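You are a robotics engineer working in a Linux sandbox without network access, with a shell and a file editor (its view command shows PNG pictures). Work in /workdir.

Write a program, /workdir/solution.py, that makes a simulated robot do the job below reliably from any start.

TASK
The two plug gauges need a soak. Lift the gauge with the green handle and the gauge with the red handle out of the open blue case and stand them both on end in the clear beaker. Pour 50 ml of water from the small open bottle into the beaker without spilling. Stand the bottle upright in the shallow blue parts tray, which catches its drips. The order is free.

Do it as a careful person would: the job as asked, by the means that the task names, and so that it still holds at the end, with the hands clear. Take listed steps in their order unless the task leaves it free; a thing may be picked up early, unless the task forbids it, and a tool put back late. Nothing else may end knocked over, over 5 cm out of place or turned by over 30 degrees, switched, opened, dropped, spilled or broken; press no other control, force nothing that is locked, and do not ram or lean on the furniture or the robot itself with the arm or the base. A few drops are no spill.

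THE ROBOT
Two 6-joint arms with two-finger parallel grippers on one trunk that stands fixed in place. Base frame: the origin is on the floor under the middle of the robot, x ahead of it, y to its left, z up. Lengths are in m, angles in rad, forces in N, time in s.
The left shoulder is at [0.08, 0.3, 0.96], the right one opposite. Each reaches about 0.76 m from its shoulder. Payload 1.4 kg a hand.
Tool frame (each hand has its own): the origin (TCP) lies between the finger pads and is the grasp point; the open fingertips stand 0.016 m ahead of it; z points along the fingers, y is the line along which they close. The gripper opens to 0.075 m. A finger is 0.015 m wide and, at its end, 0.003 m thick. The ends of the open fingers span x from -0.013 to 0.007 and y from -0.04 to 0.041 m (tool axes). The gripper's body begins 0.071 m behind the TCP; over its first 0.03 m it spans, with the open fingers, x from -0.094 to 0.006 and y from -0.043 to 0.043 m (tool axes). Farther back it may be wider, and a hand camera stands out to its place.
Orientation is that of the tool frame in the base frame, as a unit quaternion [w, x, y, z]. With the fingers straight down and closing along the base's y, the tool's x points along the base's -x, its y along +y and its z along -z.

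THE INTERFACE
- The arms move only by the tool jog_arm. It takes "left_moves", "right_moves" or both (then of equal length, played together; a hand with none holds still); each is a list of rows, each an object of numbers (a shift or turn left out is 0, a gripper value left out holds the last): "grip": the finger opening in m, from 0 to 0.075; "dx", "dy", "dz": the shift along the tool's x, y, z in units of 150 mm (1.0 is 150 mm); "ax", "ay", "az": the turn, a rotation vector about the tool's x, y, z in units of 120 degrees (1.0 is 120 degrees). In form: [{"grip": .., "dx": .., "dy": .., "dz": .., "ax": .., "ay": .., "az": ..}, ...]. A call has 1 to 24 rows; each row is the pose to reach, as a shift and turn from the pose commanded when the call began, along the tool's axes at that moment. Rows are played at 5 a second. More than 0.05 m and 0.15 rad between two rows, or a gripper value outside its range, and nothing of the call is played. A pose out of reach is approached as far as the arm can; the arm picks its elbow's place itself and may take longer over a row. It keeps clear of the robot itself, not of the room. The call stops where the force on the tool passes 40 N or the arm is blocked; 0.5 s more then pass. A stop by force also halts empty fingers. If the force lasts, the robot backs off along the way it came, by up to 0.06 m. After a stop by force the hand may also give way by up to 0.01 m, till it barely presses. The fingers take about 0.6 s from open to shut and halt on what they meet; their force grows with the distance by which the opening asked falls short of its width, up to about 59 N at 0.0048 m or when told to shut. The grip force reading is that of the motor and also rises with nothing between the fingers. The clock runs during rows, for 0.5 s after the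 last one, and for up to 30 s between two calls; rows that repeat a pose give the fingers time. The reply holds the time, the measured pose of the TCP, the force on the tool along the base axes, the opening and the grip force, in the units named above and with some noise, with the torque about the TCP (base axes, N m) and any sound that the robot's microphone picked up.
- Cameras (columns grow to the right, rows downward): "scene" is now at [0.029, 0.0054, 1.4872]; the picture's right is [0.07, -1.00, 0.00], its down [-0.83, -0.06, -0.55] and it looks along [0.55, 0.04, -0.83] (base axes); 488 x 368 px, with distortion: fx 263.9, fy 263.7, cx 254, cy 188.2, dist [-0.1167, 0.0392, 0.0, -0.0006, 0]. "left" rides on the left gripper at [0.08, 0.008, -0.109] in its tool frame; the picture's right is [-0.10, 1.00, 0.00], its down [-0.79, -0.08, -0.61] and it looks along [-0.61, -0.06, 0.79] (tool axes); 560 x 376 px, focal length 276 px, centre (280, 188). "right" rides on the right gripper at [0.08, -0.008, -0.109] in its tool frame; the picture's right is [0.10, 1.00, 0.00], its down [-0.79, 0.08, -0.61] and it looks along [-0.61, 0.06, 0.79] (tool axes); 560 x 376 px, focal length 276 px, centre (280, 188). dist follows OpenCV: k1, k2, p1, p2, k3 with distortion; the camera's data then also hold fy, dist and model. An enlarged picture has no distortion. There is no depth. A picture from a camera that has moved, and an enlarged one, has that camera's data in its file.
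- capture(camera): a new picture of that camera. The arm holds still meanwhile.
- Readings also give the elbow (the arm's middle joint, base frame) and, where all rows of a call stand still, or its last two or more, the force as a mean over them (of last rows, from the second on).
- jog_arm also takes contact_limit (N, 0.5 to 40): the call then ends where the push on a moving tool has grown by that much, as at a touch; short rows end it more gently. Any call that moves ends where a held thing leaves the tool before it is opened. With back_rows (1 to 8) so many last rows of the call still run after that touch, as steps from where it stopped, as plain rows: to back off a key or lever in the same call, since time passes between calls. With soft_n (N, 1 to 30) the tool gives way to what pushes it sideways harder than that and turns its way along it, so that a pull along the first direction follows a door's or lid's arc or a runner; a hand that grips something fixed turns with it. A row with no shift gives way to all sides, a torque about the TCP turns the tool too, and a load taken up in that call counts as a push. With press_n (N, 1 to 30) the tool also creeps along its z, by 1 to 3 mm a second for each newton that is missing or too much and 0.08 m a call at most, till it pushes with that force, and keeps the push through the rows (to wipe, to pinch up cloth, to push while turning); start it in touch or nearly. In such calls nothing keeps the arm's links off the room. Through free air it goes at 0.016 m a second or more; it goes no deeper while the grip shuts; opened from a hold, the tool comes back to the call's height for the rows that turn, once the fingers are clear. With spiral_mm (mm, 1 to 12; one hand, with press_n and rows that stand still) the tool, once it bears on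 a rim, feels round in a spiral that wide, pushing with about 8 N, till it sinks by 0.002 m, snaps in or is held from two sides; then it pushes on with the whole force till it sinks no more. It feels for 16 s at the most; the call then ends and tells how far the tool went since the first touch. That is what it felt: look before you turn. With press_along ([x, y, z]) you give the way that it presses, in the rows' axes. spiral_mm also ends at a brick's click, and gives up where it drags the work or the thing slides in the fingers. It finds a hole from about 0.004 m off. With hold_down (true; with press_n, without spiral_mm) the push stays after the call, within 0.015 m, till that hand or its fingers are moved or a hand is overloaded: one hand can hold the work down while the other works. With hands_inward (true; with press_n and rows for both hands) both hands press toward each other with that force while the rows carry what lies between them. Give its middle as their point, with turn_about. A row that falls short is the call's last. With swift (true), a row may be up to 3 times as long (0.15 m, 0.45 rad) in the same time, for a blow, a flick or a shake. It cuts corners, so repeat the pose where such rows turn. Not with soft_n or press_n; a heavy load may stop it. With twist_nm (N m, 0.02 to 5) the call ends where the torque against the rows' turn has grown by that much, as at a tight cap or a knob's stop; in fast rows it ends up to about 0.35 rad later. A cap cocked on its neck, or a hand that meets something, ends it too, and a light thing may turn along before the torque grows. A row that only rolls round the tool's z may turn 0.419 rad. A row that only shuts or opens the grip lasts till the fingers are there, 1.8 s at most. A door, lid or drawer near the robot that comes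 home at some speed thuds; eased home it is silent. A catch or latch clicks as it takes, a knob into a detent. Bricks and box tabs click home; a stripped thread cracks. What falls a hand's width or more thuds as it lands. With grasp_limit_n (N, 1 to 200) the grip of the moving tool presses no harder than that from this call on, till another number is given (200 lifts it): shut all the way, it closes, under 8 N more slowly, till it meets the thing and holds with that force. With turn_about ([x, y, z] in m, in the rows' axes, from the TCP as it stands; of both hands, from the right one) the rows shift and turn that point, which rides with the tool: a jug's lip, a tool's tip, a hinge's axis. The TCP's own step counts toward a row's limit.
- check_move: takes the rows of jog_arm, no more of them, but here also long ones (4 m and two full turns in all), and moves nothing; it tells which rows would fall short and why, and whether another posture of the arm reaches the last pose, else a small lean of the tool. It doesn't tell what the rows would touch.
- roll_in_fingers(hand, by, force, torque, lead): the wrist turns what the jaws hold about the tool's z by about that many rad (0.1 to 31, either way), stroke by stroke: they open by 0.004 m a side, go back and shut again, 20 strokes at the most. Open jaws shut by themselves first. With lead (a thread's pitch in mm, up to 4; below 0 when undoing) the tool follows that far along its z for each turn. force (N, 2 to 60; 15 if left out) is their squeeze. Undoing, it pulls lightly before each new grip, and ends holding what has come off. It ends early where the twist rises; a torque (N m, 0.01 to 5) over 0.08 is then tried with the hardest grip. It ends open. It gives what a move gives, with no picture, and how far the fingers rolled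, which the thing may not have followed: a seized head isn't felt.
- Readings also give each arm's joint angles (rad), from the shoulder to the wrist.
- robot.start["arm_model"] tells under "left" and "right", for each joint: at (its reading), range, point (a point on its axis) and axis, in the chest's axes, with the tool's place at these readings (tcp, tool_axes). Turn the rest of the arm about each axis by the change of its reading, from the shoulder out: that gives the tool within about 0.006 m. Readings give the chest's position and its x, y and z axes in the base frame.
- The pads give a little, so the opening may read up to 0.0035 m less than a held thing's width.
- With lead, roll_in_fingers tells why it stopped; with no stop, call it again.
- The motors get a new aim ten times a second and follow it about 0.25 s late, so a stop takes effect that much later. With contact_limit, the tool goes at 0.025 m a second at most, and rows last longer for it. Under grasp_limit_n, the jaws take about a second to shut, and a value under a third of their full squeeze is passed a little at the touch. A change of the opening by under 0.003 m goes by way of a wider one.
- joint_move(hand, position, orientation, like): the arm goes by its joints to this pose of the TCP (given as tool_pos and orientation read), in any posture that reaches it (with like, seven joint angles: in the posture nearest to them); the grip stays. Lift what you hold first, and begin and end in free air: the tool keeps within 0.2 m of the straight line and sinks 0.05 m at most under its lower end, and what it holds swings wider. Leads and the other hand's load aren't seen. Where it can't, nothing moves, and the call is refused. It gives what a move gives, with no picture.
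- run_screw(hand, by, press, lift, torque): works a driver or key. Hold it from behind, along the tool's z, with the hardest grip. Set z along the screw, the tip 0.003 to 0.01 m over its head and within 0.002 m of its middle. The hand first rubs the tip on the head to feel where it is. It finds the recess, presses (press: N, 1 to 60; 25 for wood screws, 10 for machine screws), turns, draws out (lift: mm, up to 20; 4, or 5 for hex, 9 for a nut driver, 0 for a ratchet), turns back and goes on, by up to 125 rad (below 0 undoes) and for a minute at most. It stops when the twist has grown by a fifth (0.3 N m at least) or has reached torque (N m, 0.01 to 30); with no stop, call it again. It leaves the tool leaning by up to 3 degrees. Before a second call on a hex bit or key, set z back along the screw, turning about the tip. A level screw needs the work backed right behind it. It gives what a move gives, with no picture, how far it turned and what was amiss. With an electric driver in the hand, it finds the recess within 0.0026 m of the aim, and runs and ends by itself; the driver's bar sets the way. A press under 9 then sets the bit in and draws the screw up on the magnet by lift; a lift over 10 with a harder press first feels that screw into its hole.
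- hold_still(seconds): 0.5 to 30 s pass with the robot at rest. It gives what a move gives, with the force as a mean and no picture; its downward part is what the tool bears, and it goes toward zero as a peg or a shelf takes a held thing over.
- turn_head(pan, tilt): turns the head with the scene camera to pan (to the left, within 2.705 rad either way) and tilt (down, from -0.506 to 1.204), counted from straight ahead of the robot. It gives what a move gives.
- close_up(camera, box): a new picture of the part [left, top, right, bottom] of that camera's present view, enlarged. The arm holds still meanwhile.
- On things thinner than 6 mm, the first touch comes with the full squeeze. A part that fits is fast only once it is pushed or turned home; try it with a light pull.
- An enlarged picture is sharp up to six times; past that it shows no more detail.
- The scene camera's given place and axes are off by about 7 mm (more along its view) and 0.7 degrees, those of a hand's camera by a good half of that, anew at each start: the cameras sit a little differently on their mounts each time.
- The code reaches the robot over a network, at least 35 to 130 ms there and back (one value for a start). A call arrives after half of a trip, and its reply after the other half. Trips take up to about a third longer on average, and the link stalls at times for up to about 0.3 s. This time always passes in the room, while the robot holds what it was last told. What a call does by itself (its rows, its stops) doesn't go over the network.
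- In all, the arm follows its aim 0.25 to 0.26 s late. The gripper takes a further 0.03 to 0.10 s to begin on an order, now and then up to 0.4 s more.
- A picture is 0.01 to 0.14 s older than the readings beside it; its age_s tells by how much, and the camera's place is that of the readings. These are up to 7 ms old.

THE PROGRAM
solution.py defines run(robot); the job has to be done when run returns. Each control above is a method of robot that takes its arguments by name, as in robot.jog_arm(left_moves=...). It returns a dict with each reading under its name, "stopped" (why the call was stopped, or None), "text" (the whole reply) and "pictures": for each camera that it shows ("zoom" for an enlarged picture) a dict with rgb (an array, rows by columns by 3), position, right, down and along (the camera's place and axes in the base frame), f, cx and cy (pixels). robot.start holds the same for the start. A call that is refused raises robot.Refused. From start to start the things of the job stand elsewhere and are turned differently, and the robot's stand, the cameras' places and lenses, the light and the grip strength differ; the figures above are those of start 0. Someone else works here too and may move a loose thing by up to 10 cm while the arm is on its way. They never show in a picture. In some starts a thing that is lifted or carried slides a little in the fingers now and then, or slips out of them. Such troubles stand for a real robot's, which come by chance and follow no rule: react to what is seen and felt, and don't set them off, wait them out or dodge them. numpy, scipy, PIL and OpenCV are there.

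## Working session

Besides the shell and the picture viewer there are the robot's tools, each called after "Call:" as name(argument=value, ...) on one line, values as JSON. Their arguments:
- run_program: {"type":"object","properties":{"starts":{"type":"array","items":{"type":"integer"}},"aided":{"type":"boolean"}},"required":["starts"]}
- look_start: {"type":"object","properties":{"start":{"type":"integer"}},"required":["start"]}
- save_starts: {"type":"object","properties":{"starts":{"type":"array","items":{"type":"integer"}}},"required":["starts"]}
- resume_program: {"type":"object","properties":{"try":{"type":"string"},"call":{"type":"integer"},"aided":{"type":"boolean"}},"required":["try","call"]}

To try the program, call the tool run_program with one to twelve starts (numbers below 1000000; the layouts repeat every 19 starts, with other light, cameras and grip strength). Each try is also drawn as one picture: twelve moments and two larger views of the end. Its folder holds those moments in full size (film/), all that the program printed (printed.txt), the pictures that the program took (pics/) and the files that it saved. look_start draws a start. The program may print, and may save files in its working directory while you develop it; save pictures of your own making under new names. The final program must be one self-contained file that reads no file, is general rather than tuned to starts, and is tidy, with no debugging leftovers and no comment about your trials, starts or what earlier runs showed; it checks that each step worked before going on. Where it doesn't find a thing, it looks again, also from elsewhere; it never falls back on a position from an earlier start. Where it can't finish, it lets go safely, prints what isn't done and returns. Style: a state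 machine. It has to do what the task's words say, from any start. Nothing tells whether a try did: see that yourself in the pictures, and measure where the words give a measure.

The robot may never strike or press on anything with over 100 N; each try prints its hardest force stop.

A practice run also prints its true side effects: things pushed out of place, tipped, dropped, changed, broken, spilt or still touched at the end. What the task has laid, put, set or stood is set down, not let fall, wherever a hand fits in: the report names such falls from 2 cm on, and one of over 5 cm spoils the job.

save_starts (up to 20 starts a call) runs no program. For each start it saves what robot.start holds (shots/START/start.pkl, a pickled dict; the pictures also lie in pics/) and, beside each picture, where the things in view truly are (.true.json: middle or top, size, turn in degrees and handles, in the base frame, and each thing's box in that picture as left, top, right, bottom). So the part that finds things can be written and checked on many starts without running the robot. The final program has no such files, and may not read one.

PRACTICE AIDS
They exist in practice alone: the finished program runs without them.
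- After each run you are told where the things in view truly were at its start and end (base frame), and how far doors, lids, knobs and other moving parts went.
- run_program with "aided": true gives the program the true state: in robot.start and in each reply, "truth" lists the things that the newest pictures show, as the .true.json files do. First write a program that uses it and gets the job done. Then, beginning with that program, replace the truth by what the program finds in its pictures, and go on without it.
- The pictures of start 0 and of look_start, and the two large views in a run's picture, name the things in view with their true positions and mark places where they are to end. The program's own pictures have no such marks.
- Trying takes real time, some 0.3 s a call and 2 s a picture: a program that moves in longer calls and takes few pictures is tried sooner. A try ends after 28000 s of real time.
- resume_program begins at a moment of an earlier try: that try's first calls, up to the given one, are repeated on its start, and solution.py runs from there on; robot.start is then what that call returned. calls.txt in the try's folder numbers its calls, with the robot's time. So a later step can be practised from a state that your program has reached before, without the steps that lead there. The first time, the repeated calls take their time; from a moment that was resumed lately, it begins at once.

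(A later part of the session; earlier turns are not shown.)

```bash
cd /workdir; ls; ls src tools runs; cat src/p1_core.py
```

```text
pics
runs
shots
solution.py
src
start0
tools
view
runs:
002_start0
003_start0
004_start0
005_start0
006_start2
007_start1
007_start3
007_start4

src:
base0.py
dev.py
p1_core.py

tools:
crop.py
grid.py
mont.py
pourgeo.py
reach.py
summ.py
"""Soak two plug gauges: pour 50 ml into the beaker, stand the bottle in the tray, stand the gauges in the beaker.

The left hand works the bottle and the right hand the gauges. The head camera finds things roughly and reads the
water level; each hand's own camera guides that hand, because the arms are soft and their readings are a little off.
Lengths are in m; angles are in rad, except headings, pitches and slants, which are in degrees.
"""
import itertools
import math
from collections import Counter, namedtuple

import cv2
import numpy as np
from scipy import ndimage
from scipy.optimize import least_squares, minimize
from scipy.spatial.transform import Rotation

# Sizes of the workplace and its things.
BENCH_Z = 0.88
BEAKER_RADIUS, BEAKER_HEIGHT, BEAKER_FLOOR = 0.036, 0.095, 0.003
BOTTLE_RADIUS, BOTTLE_HEIGHT, MOUTH_RADIUS = 0.0245, 0.14, 0.011
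TRAY_SIZE, TRAY_FLOOR = (0.15, 0.11, 0.018), 0.004
CASE_SIZE, CASE_FLOOR, LID_OPEN = (0.13, 0.164, 0.028), 0.0035, 105
GAUGE_LENGTH, HANDLE_LENGTH, HANDLE_FLATS, STEEL_RADIUS = 0.08, 0.056, 0.013, 0.005

# The gripper in its tool frame: rows of (z, x of the finger's slanted edge, finger thickness).
FINGER = np.array([(0.016, -0.003, 0.003), (0.004, -0.014, 0.005), (-0.0085, -0.0255, 0.007), (-0.029, -0.046, 0.012),
                   (-0.041, -0.060, 0.016), (-0.047, -0.077, 0.018), (-0.053, -0.094, 0.020), (-0.095, -0.094, 0.022)])
FINGER_BACK = 0.0065
FINGERTIP = np.array([0.0, 0.0, 0.016])
WIDE_OPEN = 0.075
UP = np.array([0.0, 0.0, 1.0])


class Setback(Exception):
    """A step did not work out."""


# ---------------------------------------------------------------------------------------------------------- geometry

Pose = namedtuple("Pose", "p R")


def unit(v):
    return np.asarray(v, float) / np.linalg.norm(v)


def turn(vector):
    return cv2.Rodrigues(np.asarray(vector, float))[0]


def turn_vector(matrix):
    return Rotation.from_matrix(matrix).as_rotvec()


def turn_about(axis, degrees):
    return turn(unit(axis) * math.radians(degrees))


def turn_between(a, b):
    """The least rotation that takes direction a to direction b."""
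    axis = np.cross(unit(a), unit(b))
    return turn(axis / max(np.linalg.norm(axis), 1e-9) * math.atan2(np.linalg.norm(axis), unit(a) @ unit(b)))


def level(degrees):
    """The level unit vector of a heading."""
    return np.array([math.cos(math.radians(degrees)), math.sin(math.radians(degrees)), 0.0])


def heading_of(v):
    return math.degrees(math.atan2(v[1], v[0]))


def flat_distance(a, b):
    return math.hypot(a[0] - b[0], a[1] - b[1])


def pointing(heading, pitch):
    """Tool axes with the fingers along a heading, pitched down, and the hand camera underneath."""
    side = level(heading + 90)
    z = turn_about(side, pitch) @ level(heading)
    return np.column_stack([np.cross(side, z), side, z])


def shifted(pose, shift):
    return Pose(pose.p + shift, pose.R)


def placed(points, pose):
    return np.asarray(points) @ pose.R.T + pose.p


def relative(points, pose):
    return (np.asarray(points) - pose.p) @ pose.R


def circle(radius, z=0.0, count=36):
    a = np.linspace(0, 2 * math.pi, count, endpoint=False)
    return np.column_stack([radius * np.cos(a), radius * np.sin(a), np.full(count, z)])


def gripper_points(gap):
    """Points on the fingers, the body, the wrist and the hand camera, in the tool frame."""
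    points = []
    for z in np.linspace(FINGER[0, 0], FINGER[-1, 0], 24):
        edge, thick = (np.interp(-z, -FINGER[:, 0], FINGER[:, k]) for k in (1, 2))
        points += itertools.product(np.linspace(FINGER_BACK, edge, 5), (-gap / 2 - thick, 0, gap / 2 + thick), [z])
    for z in np.linspace(-0.1, -0.2, 5):
        points += list(circle(0.034, z, 10) + [-0.044, 0, 0])
    points += itertools.product((0.03, 0.055, 0.08, 0.108), (-0.022, 0.022), (-0.105, -0.135))
    return np.array(points)


class Obstacles:
    """Upright cylinders and boxes that a hand has to keep clear of."""

    def __init__(self):
        self.cylinders, self.boxes = [], []

    def add_cylinder(self, foot, radius, height):
        self.cylinders.append((foot, radius, height))

    def add_box(self, pose, size):
        self.boxes.append((pose, np.array(size) / 2))

    def clearance(self, points):
        """The least distance of the points from any obstacle, negative inside one."""
        beyond = [np.column_stack([np.hypot(*(points - foot)[:, :2].T) - radius, points[:, 2] - foot[2] - height])
                  for foot, radius, height in self.cylinders]
        beyond += [np.abs(relative(points, pose)) - half for pose, half in self.boxes]
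        return min(((np.linalg.norm(np.maximum(d, 0), axis=1) + np.minimum(d.max(axis=1), 0)).min() for d in beyond),
                   default=1.0)


# -------------------------------------------------------------------------------------------------------------- arms

JOINTS = [0, 1, 3, 4, 5, 6]


class Kinematics:
    """Forward and inverse kinematics of one arm, from the robot's own arm model."""

    MARGIN = np.array([0.05, 0.05, 0.2, 0.05, 0.1, 0.05])

    def __init__(self, model, chest):
        self.zero = np.array(model["at"])[JOINTS]
        self.axes = np.array([unit(model["axis"][j]) for j in JOINTS])
        self.points = np.array(model["point"])[JOINTS] + chest
        self.low, self.high = np.array(model["range"])[JOINTS].T
        self.tool = Pose(np.array(model["tcp"]) + chest, Rotation.from_matrix(np.array(model["tool_axes"]).T).as_matrix())

    def chain(self, q):
        R, t, axes, points = np.eye(3), np.zeros(3), [], []
        for axis, point, angle in zip(self.axes, self.points, q - self.zero):
            axes.append(R @ axis)
            points.append(R @ point + t)
            step = turn(axis * angle)
            t, R = t + R @ (point - step @ point), R @ step
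        return Pose(R @ self.tool.p + t, R @ self.tool.R), np.array(axes), np.array(points)

    def pose(self, q):
        return self.chain(q)[0]

    def solve(self, goal, near=None):
        """Joint angles for a pose, continuing from `near` if given; None if it is out of reach."""
        seeds = [near] if near is not None else [np.array([0, 0.4, 1.6, 0.5, 1.57, roll]) for roll in (0, 1.5, -1.5)]
        for q in seeds:
            last = math.inf
            for _ in range(40):
                pose, axes, points = self.chain(q)
                error = np.r_[goal.p - pose.p, 0.2 * cv2.Rodrigues(goal.R @ pose.R.T)[0].ravel()]
                size = np.linalg.norm(error)
                if size < 2e-4:
                    return q
                if abs(size - last) < 1e-5:
                    break
                last = size
                jacobian = np.r_[np.cross(axes, pose.p - points).T, 0.2 * axes.T]
                step = jacobian.T @ np.linalg.solve(jacobian @ jacobian.T + 1e-4 * np.eye(6), error)
                q = np.clip(q + step / max(1, np.abs(step).max() / 0.5), self.low + self.MARGIN, self.high - self.MARGIN)
        return None

    def slack(self, *poses):
        """How far the joints stay from their ends over some neighbouring poses; negative if one is out of reach."""
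        q, least = None, math.inf
        for pose in poses:
            q = self.solve(pose, q)
            if q is None:
                return -1.0
            least = min(least, (np.minimum(q - self.low, self.high - q) - self.MARGIN).min())
        return least


class Link:
    """The robot, with its newest readings."""

    def __init__(self, robot):
        self.robot, self.readings = robot, robot.start

    def call(self, name, **arguments):
        try:
            reply = getattr(self.robot, name)(**arguments)
        except self.robot.Refused as refusal:
            raise Setback(f"{name} was refused: {refusal}") from refusal
        if "left_tool_pos" in reply:
            self.readings = reply
        return reply

    def wait(self, seconds):
        self.call("hold_still", seconds=seconds)


class Arm:
    """One arm. It keeps track of the commanded pose and leads each soft joint by its friction and its load."""

    FRICTION = np.array([0.003, 0.010, 0.010, 0.008, 0.006, 0.004])
    MOST_TRIM = 0.045
    RAISE = np.array([0, -1.0, -0.5, 0.3, 0, 0])

    def __init__(self, link, side):
        self.link, self.side = link, side
        self.kinematics = Kinematics(link.robot.start["arm_model"][side], np.array(link.robot.start["chest position"]))
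        self.base = self.kinematics.points[0]
        self.resume()

    def resume(self):
        """Take up from where the arm stands."""
        self.aim, self.goal_q = self.pose, self.q
        self.trim, self.way = np.zeros(6), np.zeros(6)

    def reading(self, name):
        return self.link.readings[f"{self.side}_{name}"]

    @property
    def pose(self):
        w, x, y, z = self.reading("orientation")
        return Pose(np.array(self.reading("tool_pos")), Rotation.from_quat([x, y, z, w]).as_matrix())

    @property
    def q(self):
        return np.array(self.reading("joint angles"))[JOINTS]

    @property
    def goal(self):
        return self.kinematics.pose(self.goal_q)

    @property
    def gap(self):
        return self.reading("finger_gap")

    def bearing(self, point):
        return heading_of(point - self.base)

    def play(self, postures, grip=None):
        """Send joint postures as rows, one row each."""
        kin = self.kinematics
        for first in range(0, len(postures), 24):
            rows = []
            for q in postures[first:first + 24]:
                self.way = np.clip(self.way + (q - self.goal_q) / 0.003, -1, 1)
                self.goal_q = q
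                aim = kin.pose(np.clip(q + self.FRICTION * self.way + self.trim, kin.low + 0.02, kin.high - 0.02))
                move = np.r_[relative(aim.p, self.aim) / 0.15, turn_vector(self.aim.R.T @ aim.R) / math.radians(120)]
                rows.append(dict(zip(("dx", "dy", "dz", "ax", "ay", "az"), move.tolist())))
                if grip is not None:
                    rows[-1]["grip"] = grip
            try:
                reply = self.link.call("jog_arm", **{f"{self.side}_moves": rows})
                if reply["stopped"] or "out of reach" in reply["text"]:
                    raise Setback(f"the {self.side} arm stopped short: {reply['stopped'] or 'out of reach'}")
            except Setback:
                self.resume()
                raise
            self.aim = aim

    def move(self, *poses, step=0.025, swing=0.08, grip=None):
        """Go through the poses in straight lines, by at most `step` and `swing` a row."""
        start, q, postures = self.goal, self.goal_q, []
        for end in poses:
            rotation = turn_vector(start.R.T @ end.R)
            count = math.ceil(max(np.linalg.norm(end.p - start.p) / step, np.linalg.norm(rotation) / swing, 1))
            for part in np.arange(1, count + 1) / count:
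                q = self.kinematics.solve(Pose(start.p + (end.p - start.p) * part, start.R @ turn(rotation * part)), q)
                if q is None:
                    raise Setback(f"a pose is out of the {self.side} arm's reach")
                postures.append(q)
            start = end
        self.play(postures, grip)

    def travel(self, goal, obstacles, load=(), grip=None):
        """Swing by the joints to a pose, in an arc as high as the obstacles call for."""
        kin = self.kinematics
        end = kin.solve(goal)
        if end is None:
            raise Setback(f"a pose is out of the {self.side} arm's reach")
        body = np.array([*gripper_points(max(self.gap, grip or 0)), *load])
        share = np.linspace(0, 1, 120)
        arcs = []
        for height in (0, 0.1, 0.2, 0.35, 0.5):
            way = self.goal_q + np.outer(share, end - self.goal_q) + np.outer(np.sin(math.pi * share), height * self.RAISE)
            way = np.clip(way, kin.low + kin.MARGIN, kin.high - kin.MARGIN)
            room = [obstacles.clearance(placed(body, kin.pose(q))) for q in way[::7]]
            arcs.append((min(room), way))
            if min(room) > min(0.035, room[0], room[-1]) - 0.003:
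                break
        way = max(arcs, key=lambda arc: arc[0])[1]
        poses = [kin.pose(q) for q in way]
        rows = np.cumsum([0] + [max(np.linalg.norm(b.p - a.p) / 0.03, np.linalg.norm(turn_vector(a.R.T @ b.R)) / 0.1)
                                for a, b in zip(poses, poses[1:])])
        self.play([way[min(np.searchsorted(rows, row), len(way) - 1)]
                   for row in np.linspace(0, rows[-1], math.ceil(rows[-1]) + 2)[1:]], grip)

    def settle(self, within=0.002):
        """Trim the joints till the tool stands at its goal. Only for use in free air."""
        for _ in range(3):
            goal, pose = self.goal, self.pose
            if np.linalg.norm(goal.p - pose.p) < within and np.linalg.norm(turn_vector(goal.R.T @ pose.R)) < 8 * within:
                return
            short = self.goal_q - self.q
            short[np.abs(short) < 0.002] = 0
            self.trim = np.clip(self.trim + short, -self.MOST_TRIM, self.MOST_TRIM)
            self.way = np.where(short == 0, self.way, np.sign(short))
            self.play([self.goal_q])

    def lower_till_touch(self, depth, step=0.003):
        """Feel down by at most `depth`; the tool has touched where it stops following. Returns whether it has."""
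        lag = self.pose.p[2] - self.goal.p[2]
        for _ in range(math.ceil(depth / step)):
            before = self.pose.p[2]
            self.move(shifted(self.goal, -step * UP), step=step)
            if self.pose.p[2] - self.goal.p[2] - lag > 0.0045 and before - self.pose.p[2] < 0.4 * step:
                return True
        return False

    def set_gap(self, gap, force=None):
        limit = {} if force is None else {"grasp_limit_n": force}
        self.link.call("jog_arm", **{f"{self.side}_moves": [{"grip": gap}] * 3}, **limit)
```

```bash
cd /workdir; cat src/dev.py; echo ------; sed -n '/^def run/,$p' solution.py; cat tools/mont.py tools/crop.py; cat shots/0/pics/*scene*.true.json | head -c 3500
```

```text
import pickle, time
np.set_printoptions(precision=4,suppress=True,linewidth=200)
SHOTS=[]
def shot(link,tag,cam,box=None,arm=None):
    r=link.call('capture',camera=cam) if box is None else link.call('close_up',camera=cam,box=[int(b) for b in box])
    pic=r['pictures'][cam if box is None else 'zoom']
    SHOTS.append(dict(tag=tag,cam=cam,pic=pic,truth={t['name']:t for t in r.get('truth',[])},read={k:v for k,v in link.readings.items() if k not in('pictures','truth','text')}))
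    cv2.imwrite(tag+'.png',pic['rgb'][...,::-1]); TR.update(SHOTS[-1]['truth'])
    return pic
TR={}
def dproject(pic,P):
    d=np.asarray(P,float)-pic['position']
    x=d@pic['right']/(d@pic['along']); y=d@pic['down']/(d@pic['along'])
    if 'dist' in pic:
        k1,k2,p1,p2,k3=pic['dist']; r2=x*x+y*y; g=1+k1*r2+k2*r2*r2+k3*r2**3
        x,y=x*g+2*p1*x*y+p2*(r2+2*x*x),y*g+p1*(r2+2*y*y)+2*p2*x*y
    return np.stack([pic['cx']+pic['f']*x,pic['cy']+pic.get('fy',pic['f'])*y],-1)
def dbox(pic,P,w,h):
    u,v=dproject(pic,P); H,W=pic['rgb'].shape[:2]
    u=np.clip(u,w,W-w); v=np.clip(v,h,H-h); return [u-w,v-h,u+w,v+h]
def dobst():
    o=Obstacles(); f=lambda n:np.array([*TR[n]['centre'][:2],BENCH_Z])
    o.add_cylinder(f('sample beaker'),0.037,0.095); o.add_cylinder(f('small water bottle'),0.025,0.14)
    c=f('red plug gauge')+[0.028,0,0]
    o.add_box(Pose(c+0.014*UP,np.eye(3)),CASE_SIZE); o.add_box(Pose(c+[0.087,0,0.091],turn_about([0,1,0],15)),(0.014,0.164,0.134))
    o.add_box(Pose(np.array([1.3,0,0.78]),np.eye(3)),(2,3,0.2))
    return o
def gauge_R(az,th,lean):
    u=level(az); R=np.c_[u*math.cos(math.radians(th))+UP*math.sin(math.radians(th)),np.cross(-UP,u),-UP*math.cos(math.radians(th))+u*math.sin(math.radians(th))]
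    return turn_about(u,lean*(-1 if u[1]>0 else 1))@R
def rep(a,tag=''):
    print(tag,a.side,'short',np.round((a.goal.p-a.pose.p)*1000,1),'dq',np.round((a.goal_q-a.q)*1000),'trim',np.round(a.trim*1000),'q',a.q)
------
def run(robot):
    link=Link(robot); L=Arm(link,'left'); A=Arm(link,'right')
    TR.update({t['name']:t for t in robot.start['truth']})
    f=lambda n:np.array([*TR[n]['centre'][:2],BENCH_Z])
    try:
        park={}
        for a,s in((L,1),(A,-1)):
            if a.pose.p[2]<0.95: a.move(Pose(np.array([0.27,0.3*s,1.0]),pointing(0,78)))
            park[a.side]=Pose(np.array([0.2,0.48*s,1.03]),pointing(52*s,65))
            a.travel(park[a.side],Obstacles()); rep(a)
        link.call('turn_head',pan=0.15,tilt=0.9)
        pic=shot(link,'scene','scene')
        shot(link,'s_bottle','scene',dbox(pic,f('small water bottle')+0.07*UP,44,33))
        shot(link,'s_beaker','scene',dbox(pic,f('sample beaker')+0.04*UP,40,30))
        shot(link,'s_case','scene',dbox(pic,f('red plug gauge')+[0.04,0,0.05],72,54))
        B=f('small water bottle'); az=L.bearing(B); R=pointing(az,30)
        L.travel(Pose(B+0.13*UP-0.1*level(az),R),dobst()); rep(L)
        shot(link,'l_far','left'); B=f('small water bottle')
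        L.move(Pose(B+0.085*UP-0.065*level(az),R)); rep(L); L.settle(); rep(L)
        pic=shot(link,'l_near','left'); shot(link,'l_nearz','left',dbox(pic,B+0.07*UP,105,70))
        L.move(Pose(B+0.15*UP-0.1*level(az),R)); L.travel(park['left'],dobst())
        G=f('red plug gauge')
        for lean in (6,12,18,24):
            R=gauge_R(-90,-8,lean); p=Pose(G+0.045*UP-R@FINGERTIP,R)
            if A.kinematics.slack(p,shifted(p,0.03*UP))>0.05: break
        A.travel(shifted(p,0.03*UP),dobst(),grip=0.075); rep(A); A.move(p); rep(A); A.settle(); rep(A)
        pic=shot(link,'r_g1','right'); shot(link,'r_g1z','right',[175,90,385,230])
        A.move(shifted(p,0.03*UP))
        for lean in (0,6,12,18,24):
            R=gauge_R(95,25,lean); p=Pose(G+0.06*UP+[0,-0.03,0]-R@FINGERTIP,R)
            if A.kinematics.slack(p)>0.05: break
        A.travel(p,dobst(),grip=0.036); rep(A); shot(link,'r_g2','right')
        shot(link,'scene2','scene')
        K=f('sample beaker'); az=A.bearing(K)
        for i,(back,z,pitch) in enumerate(((0.09,0.15,47),(0.10,0.125,38),(0.05,0.135,38))):
            p=Pose(K+z*UP-back*level(az),pointing(az,pitch))
            if A.kinematics.slack(p)<0: p=Pose(p.p,pointing(az,pitch-8))
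            if i==0: A.travel(p,dobst(),grip=0.014)
            else: A.move(p)
            rep(A); pic=shot(link,f'r_k{i}','right'); shot(link,f'r_k{i}z','right',dbox(pic,K,75,50))
    finally:
        pickle.dump(SHOTS,open('shots.pkl','wb'))
import sys,cv2,numpy as np
# mont.py out cols scale files...
out,cols,sc=sys.argv[1],int(sys.argv[2]),float(sys.argv[3])
ims=[cv2.imread(f) for f in sys.argv[4:]]
ims=[cv2.resize(a,None,fx=sc,fy=sc,interpolation=cv2.INTER_CUBIC if sc>1 else cv2.INTER_AREA) for a in ims]
H=max(a.shape[0] for a in ims);W=max(a.shape[1] for a in ims)
rows=-(-len(ims)//cols); M=np.zeros((rows*H,cols*W,3),np.uint8)
for i,(a,f) in enumerate(zip(ims,sys.argv[4:])):
    a=a.copy(); cv2.putText(a,'/'.join(f.split('/')[1:])[-40:-4],(3,12),0,0.4,(0,255,255),1)
    M[i//cols*H:i//cols*H+a.shape[0],i%cols*W:i%cols*W+a.shape[1]]=a
cv2.imwrite(out,M)
import sys,cv2,numpy as np
# crop.py out scale gamma  file:x0,y0,x1,y1[:r] ...
out,sc,g=sys.argv[1],float(sys.argv[2]),float(sys.argv[3]); ims=[]
for s in sys.argv[4:]:
    f,*o=s.split(':'); a=cv2.imread(f)
    if o and o[0]:
        x0,y0,x1,y1=map(int,o[0].split(',')); a=a[y0:y1,x0:x1]
    if len(o)>1: a=a[::-1,::-1]
    ims.append(cv2.resize((255*(a/255.)**g).astype(np.uint8),None,fx=sc,fy=sc,interpolation=cv2.INTER_CUBIC))
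H=max(a.shape[0] for a in ims)
cv2.imwrite(out,np.hstack([np.pad(a,((0,H-a.shape[0]),(0,4),(0,0))) for a in ims]))
{"time_s": 0.0, "things": [{"name": "green plug gauge", "centre": [0.541, -0.15, 0.89], "size": [0.013, 0.08, 0.015], "yaw": 180.0, "tilt": 30, "foot_top_z": [0.881, 0.9], "box": [306, 155, 334, 161]}, {"name": "sample beaker", "centre": [0.528, -0.005, 0.927], "size": [0.075, 0.071, 0.095], "yaw": 151.0, "tilt": 0, "foot_top_z": [0.88, 0.975], "box": [258, 129, 285, 171]}, {"name": "red plug gauge", "centre": [0.491, -0.15, 0.89], "size": [0.013, 0.08, 0.015], "yaw": 180.0, "tilt": 30, "foot_top_z": [0.881, 0.9], "box": [307, 169, 336, 175]}, {"name": "small water bottle", "centre": [0.583, 0.173, 0.95], "size": [0.049, 0.049, 0.14], "yaw": 91.0, "tilt": 0, "foot_top_z": [0.88, 1.02], "box": [199, 105, 221, 150]}, {"name": "parts tray", "top": [0.429, 0.25, 0.884], "size": [0.142, 0.102], "yaw": 97.0}, {"name": "blue parts tray", "centre": [0.429, 0.25, 0.889], "size": [0.15, 0.11, 0.018], "yaw": 97.0, "tilt": 0, "foot_top_z": [0.88, 0.898], "box": [151, 164, 204, 202]}, {"name": "water bottle cap", "centre": [0.45, 0.45, 0.887], "size": [0.029, 0.029, 0.014], "yaw": -180.0, "tilt": 0, "foot_top_z": [0.88, 0.894], "box": [105, 168, 116, 178]}, {"name": "gauge case catch", "centre": [0.449, -0.128, 0.905], "handles": [[0.45, -0.128, 0.923]], "moves": "slides", "axis": [0.0, 1.0, 0.0], "now": 0.022, "shut_open": [0.0, 0.022], "box": [311, 175, 319, 185]}, {"name": "blue gauge case", "centre": [0.519, -0.15, 0.894], "size": [0.13, 0.164, 0.028], "yaw": -180.0, "tilt": 0, "foot_top_z": [0.88, 0.908], "box": [291, 142, 353, 186]}, {"name": "gauge case lid", "centre": [0.606, -0.151, 0.971], "handles": [[0.627, -0.162, 0.994]], "moves": "turns", "axis": [0.0, 1.0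, 0.0], "pivot": [0.584, -0.15, 0.908], "now": 105.0, "shut_open": [0.0, 105.0], "box": [292, 98, 359, 145]}, {"name": "belt speed dial", "centre": [0.545, 0.59, 0.946], "handles": [[0.545, 0.59, 0.949]], "moves": "turns", "axis": [0.0, 0.0, -1.0], "pivot": [0.545, 0.59, 0.93], "now": 0.0, "shut_open": [-90.0, 90.0], "box": [64, 128, 76, 136]}]}
```

```bash
cd /workdir; python tools/mont.py view/a.png 3 1 runs/007_start3/{scene,s_bottle,s_beaker,s_case,l_far,l_near,l_nearz,r_g1,r_g1z}.png;  python tools/mont.py view/b.png 3 1 runs/007_start3/{r_g2,scene2,r_k0,r_k0z,r_k1,r_k1z,r_k2,r_k2z}.png
```

```text
(no output)
```

View /workdir/view/a.png

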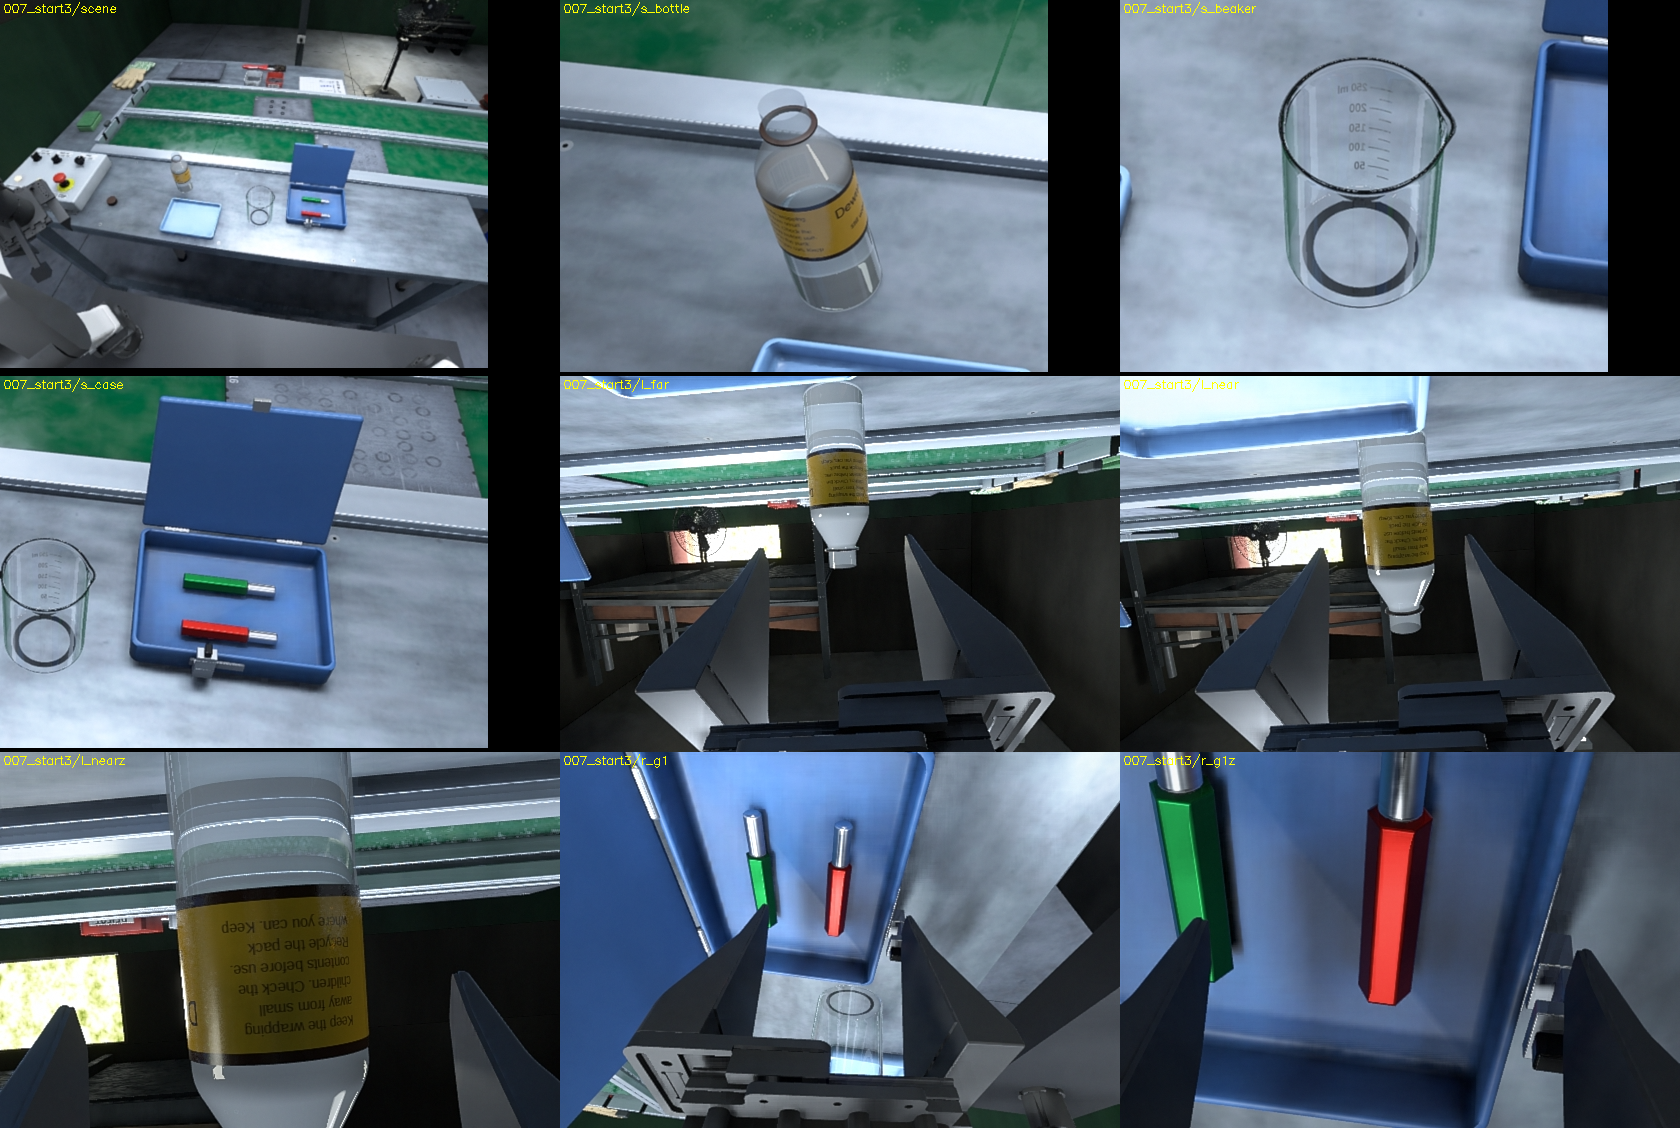

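View /workdir/view/b.png

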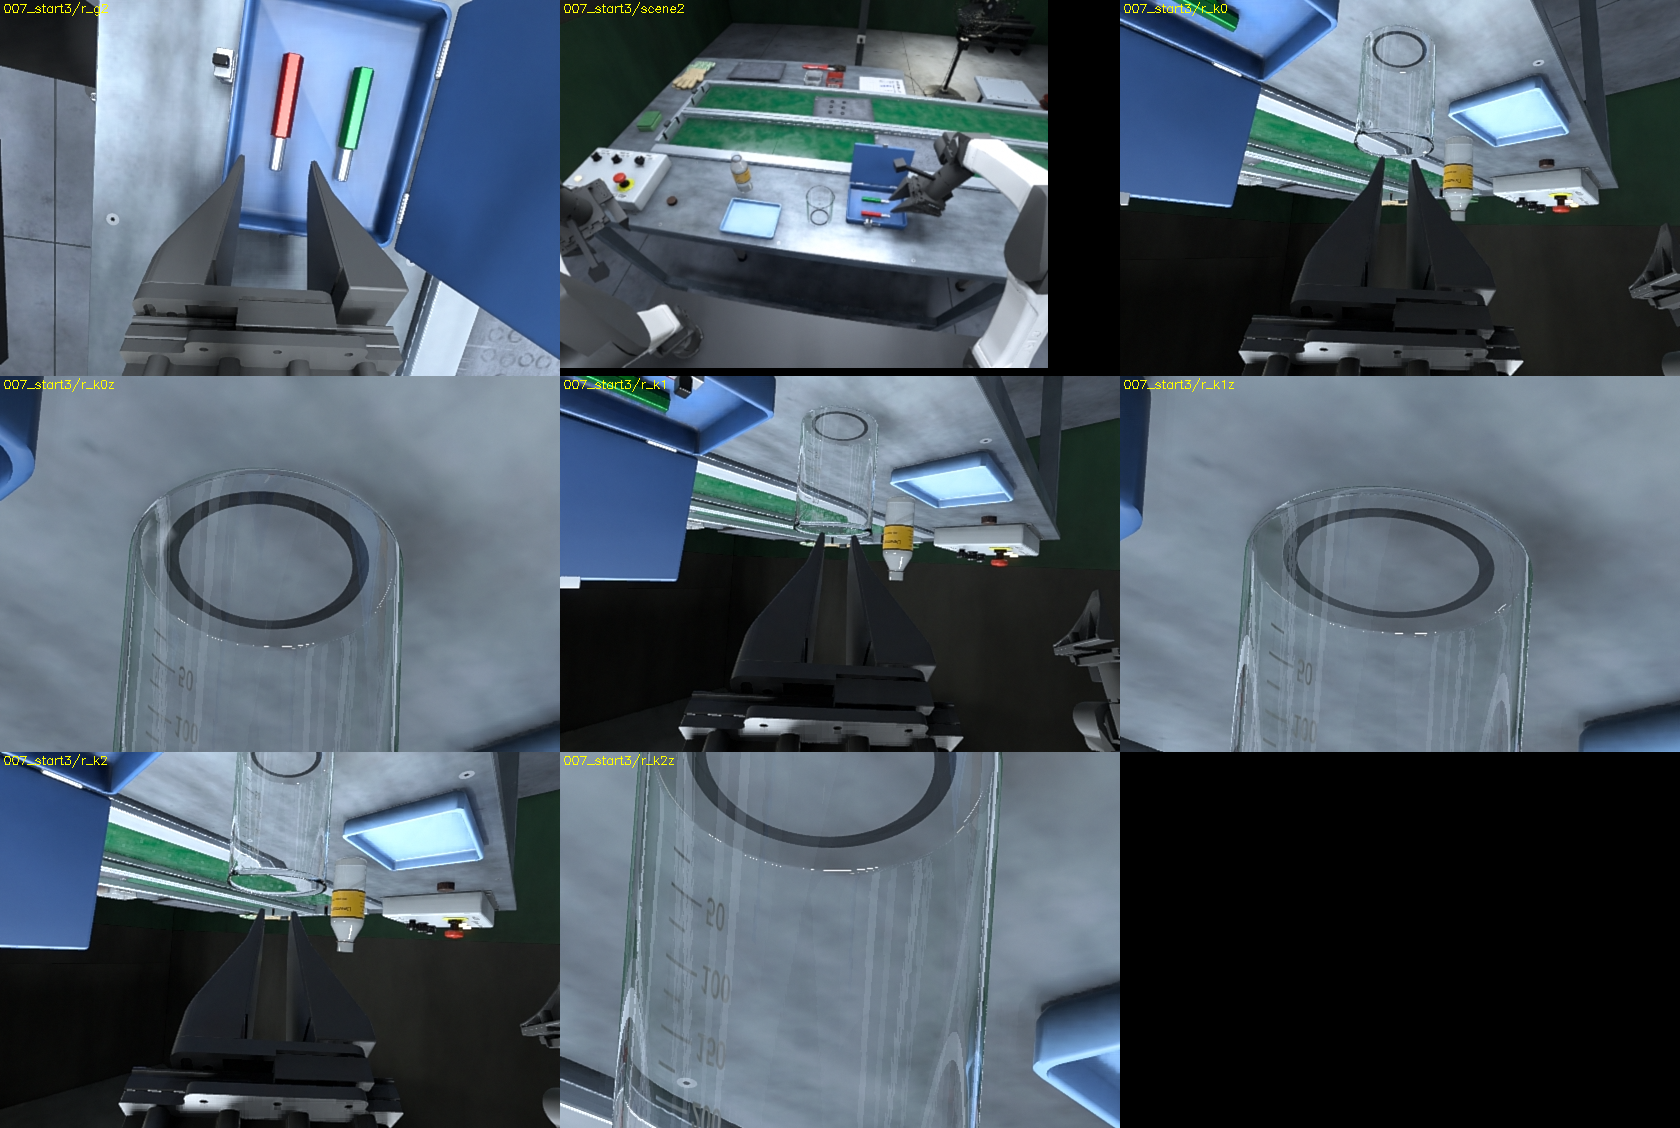

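```bash
cd /workdir; python tools/mont.py view/a.png 4 0.75 runs/007_start{1,4}/{scene,s_bottle,s_beaker,s_case,l_far,l_near,r_g1,r_g2,r_k0,r_k0z}.png
```

```text
(no output)
```

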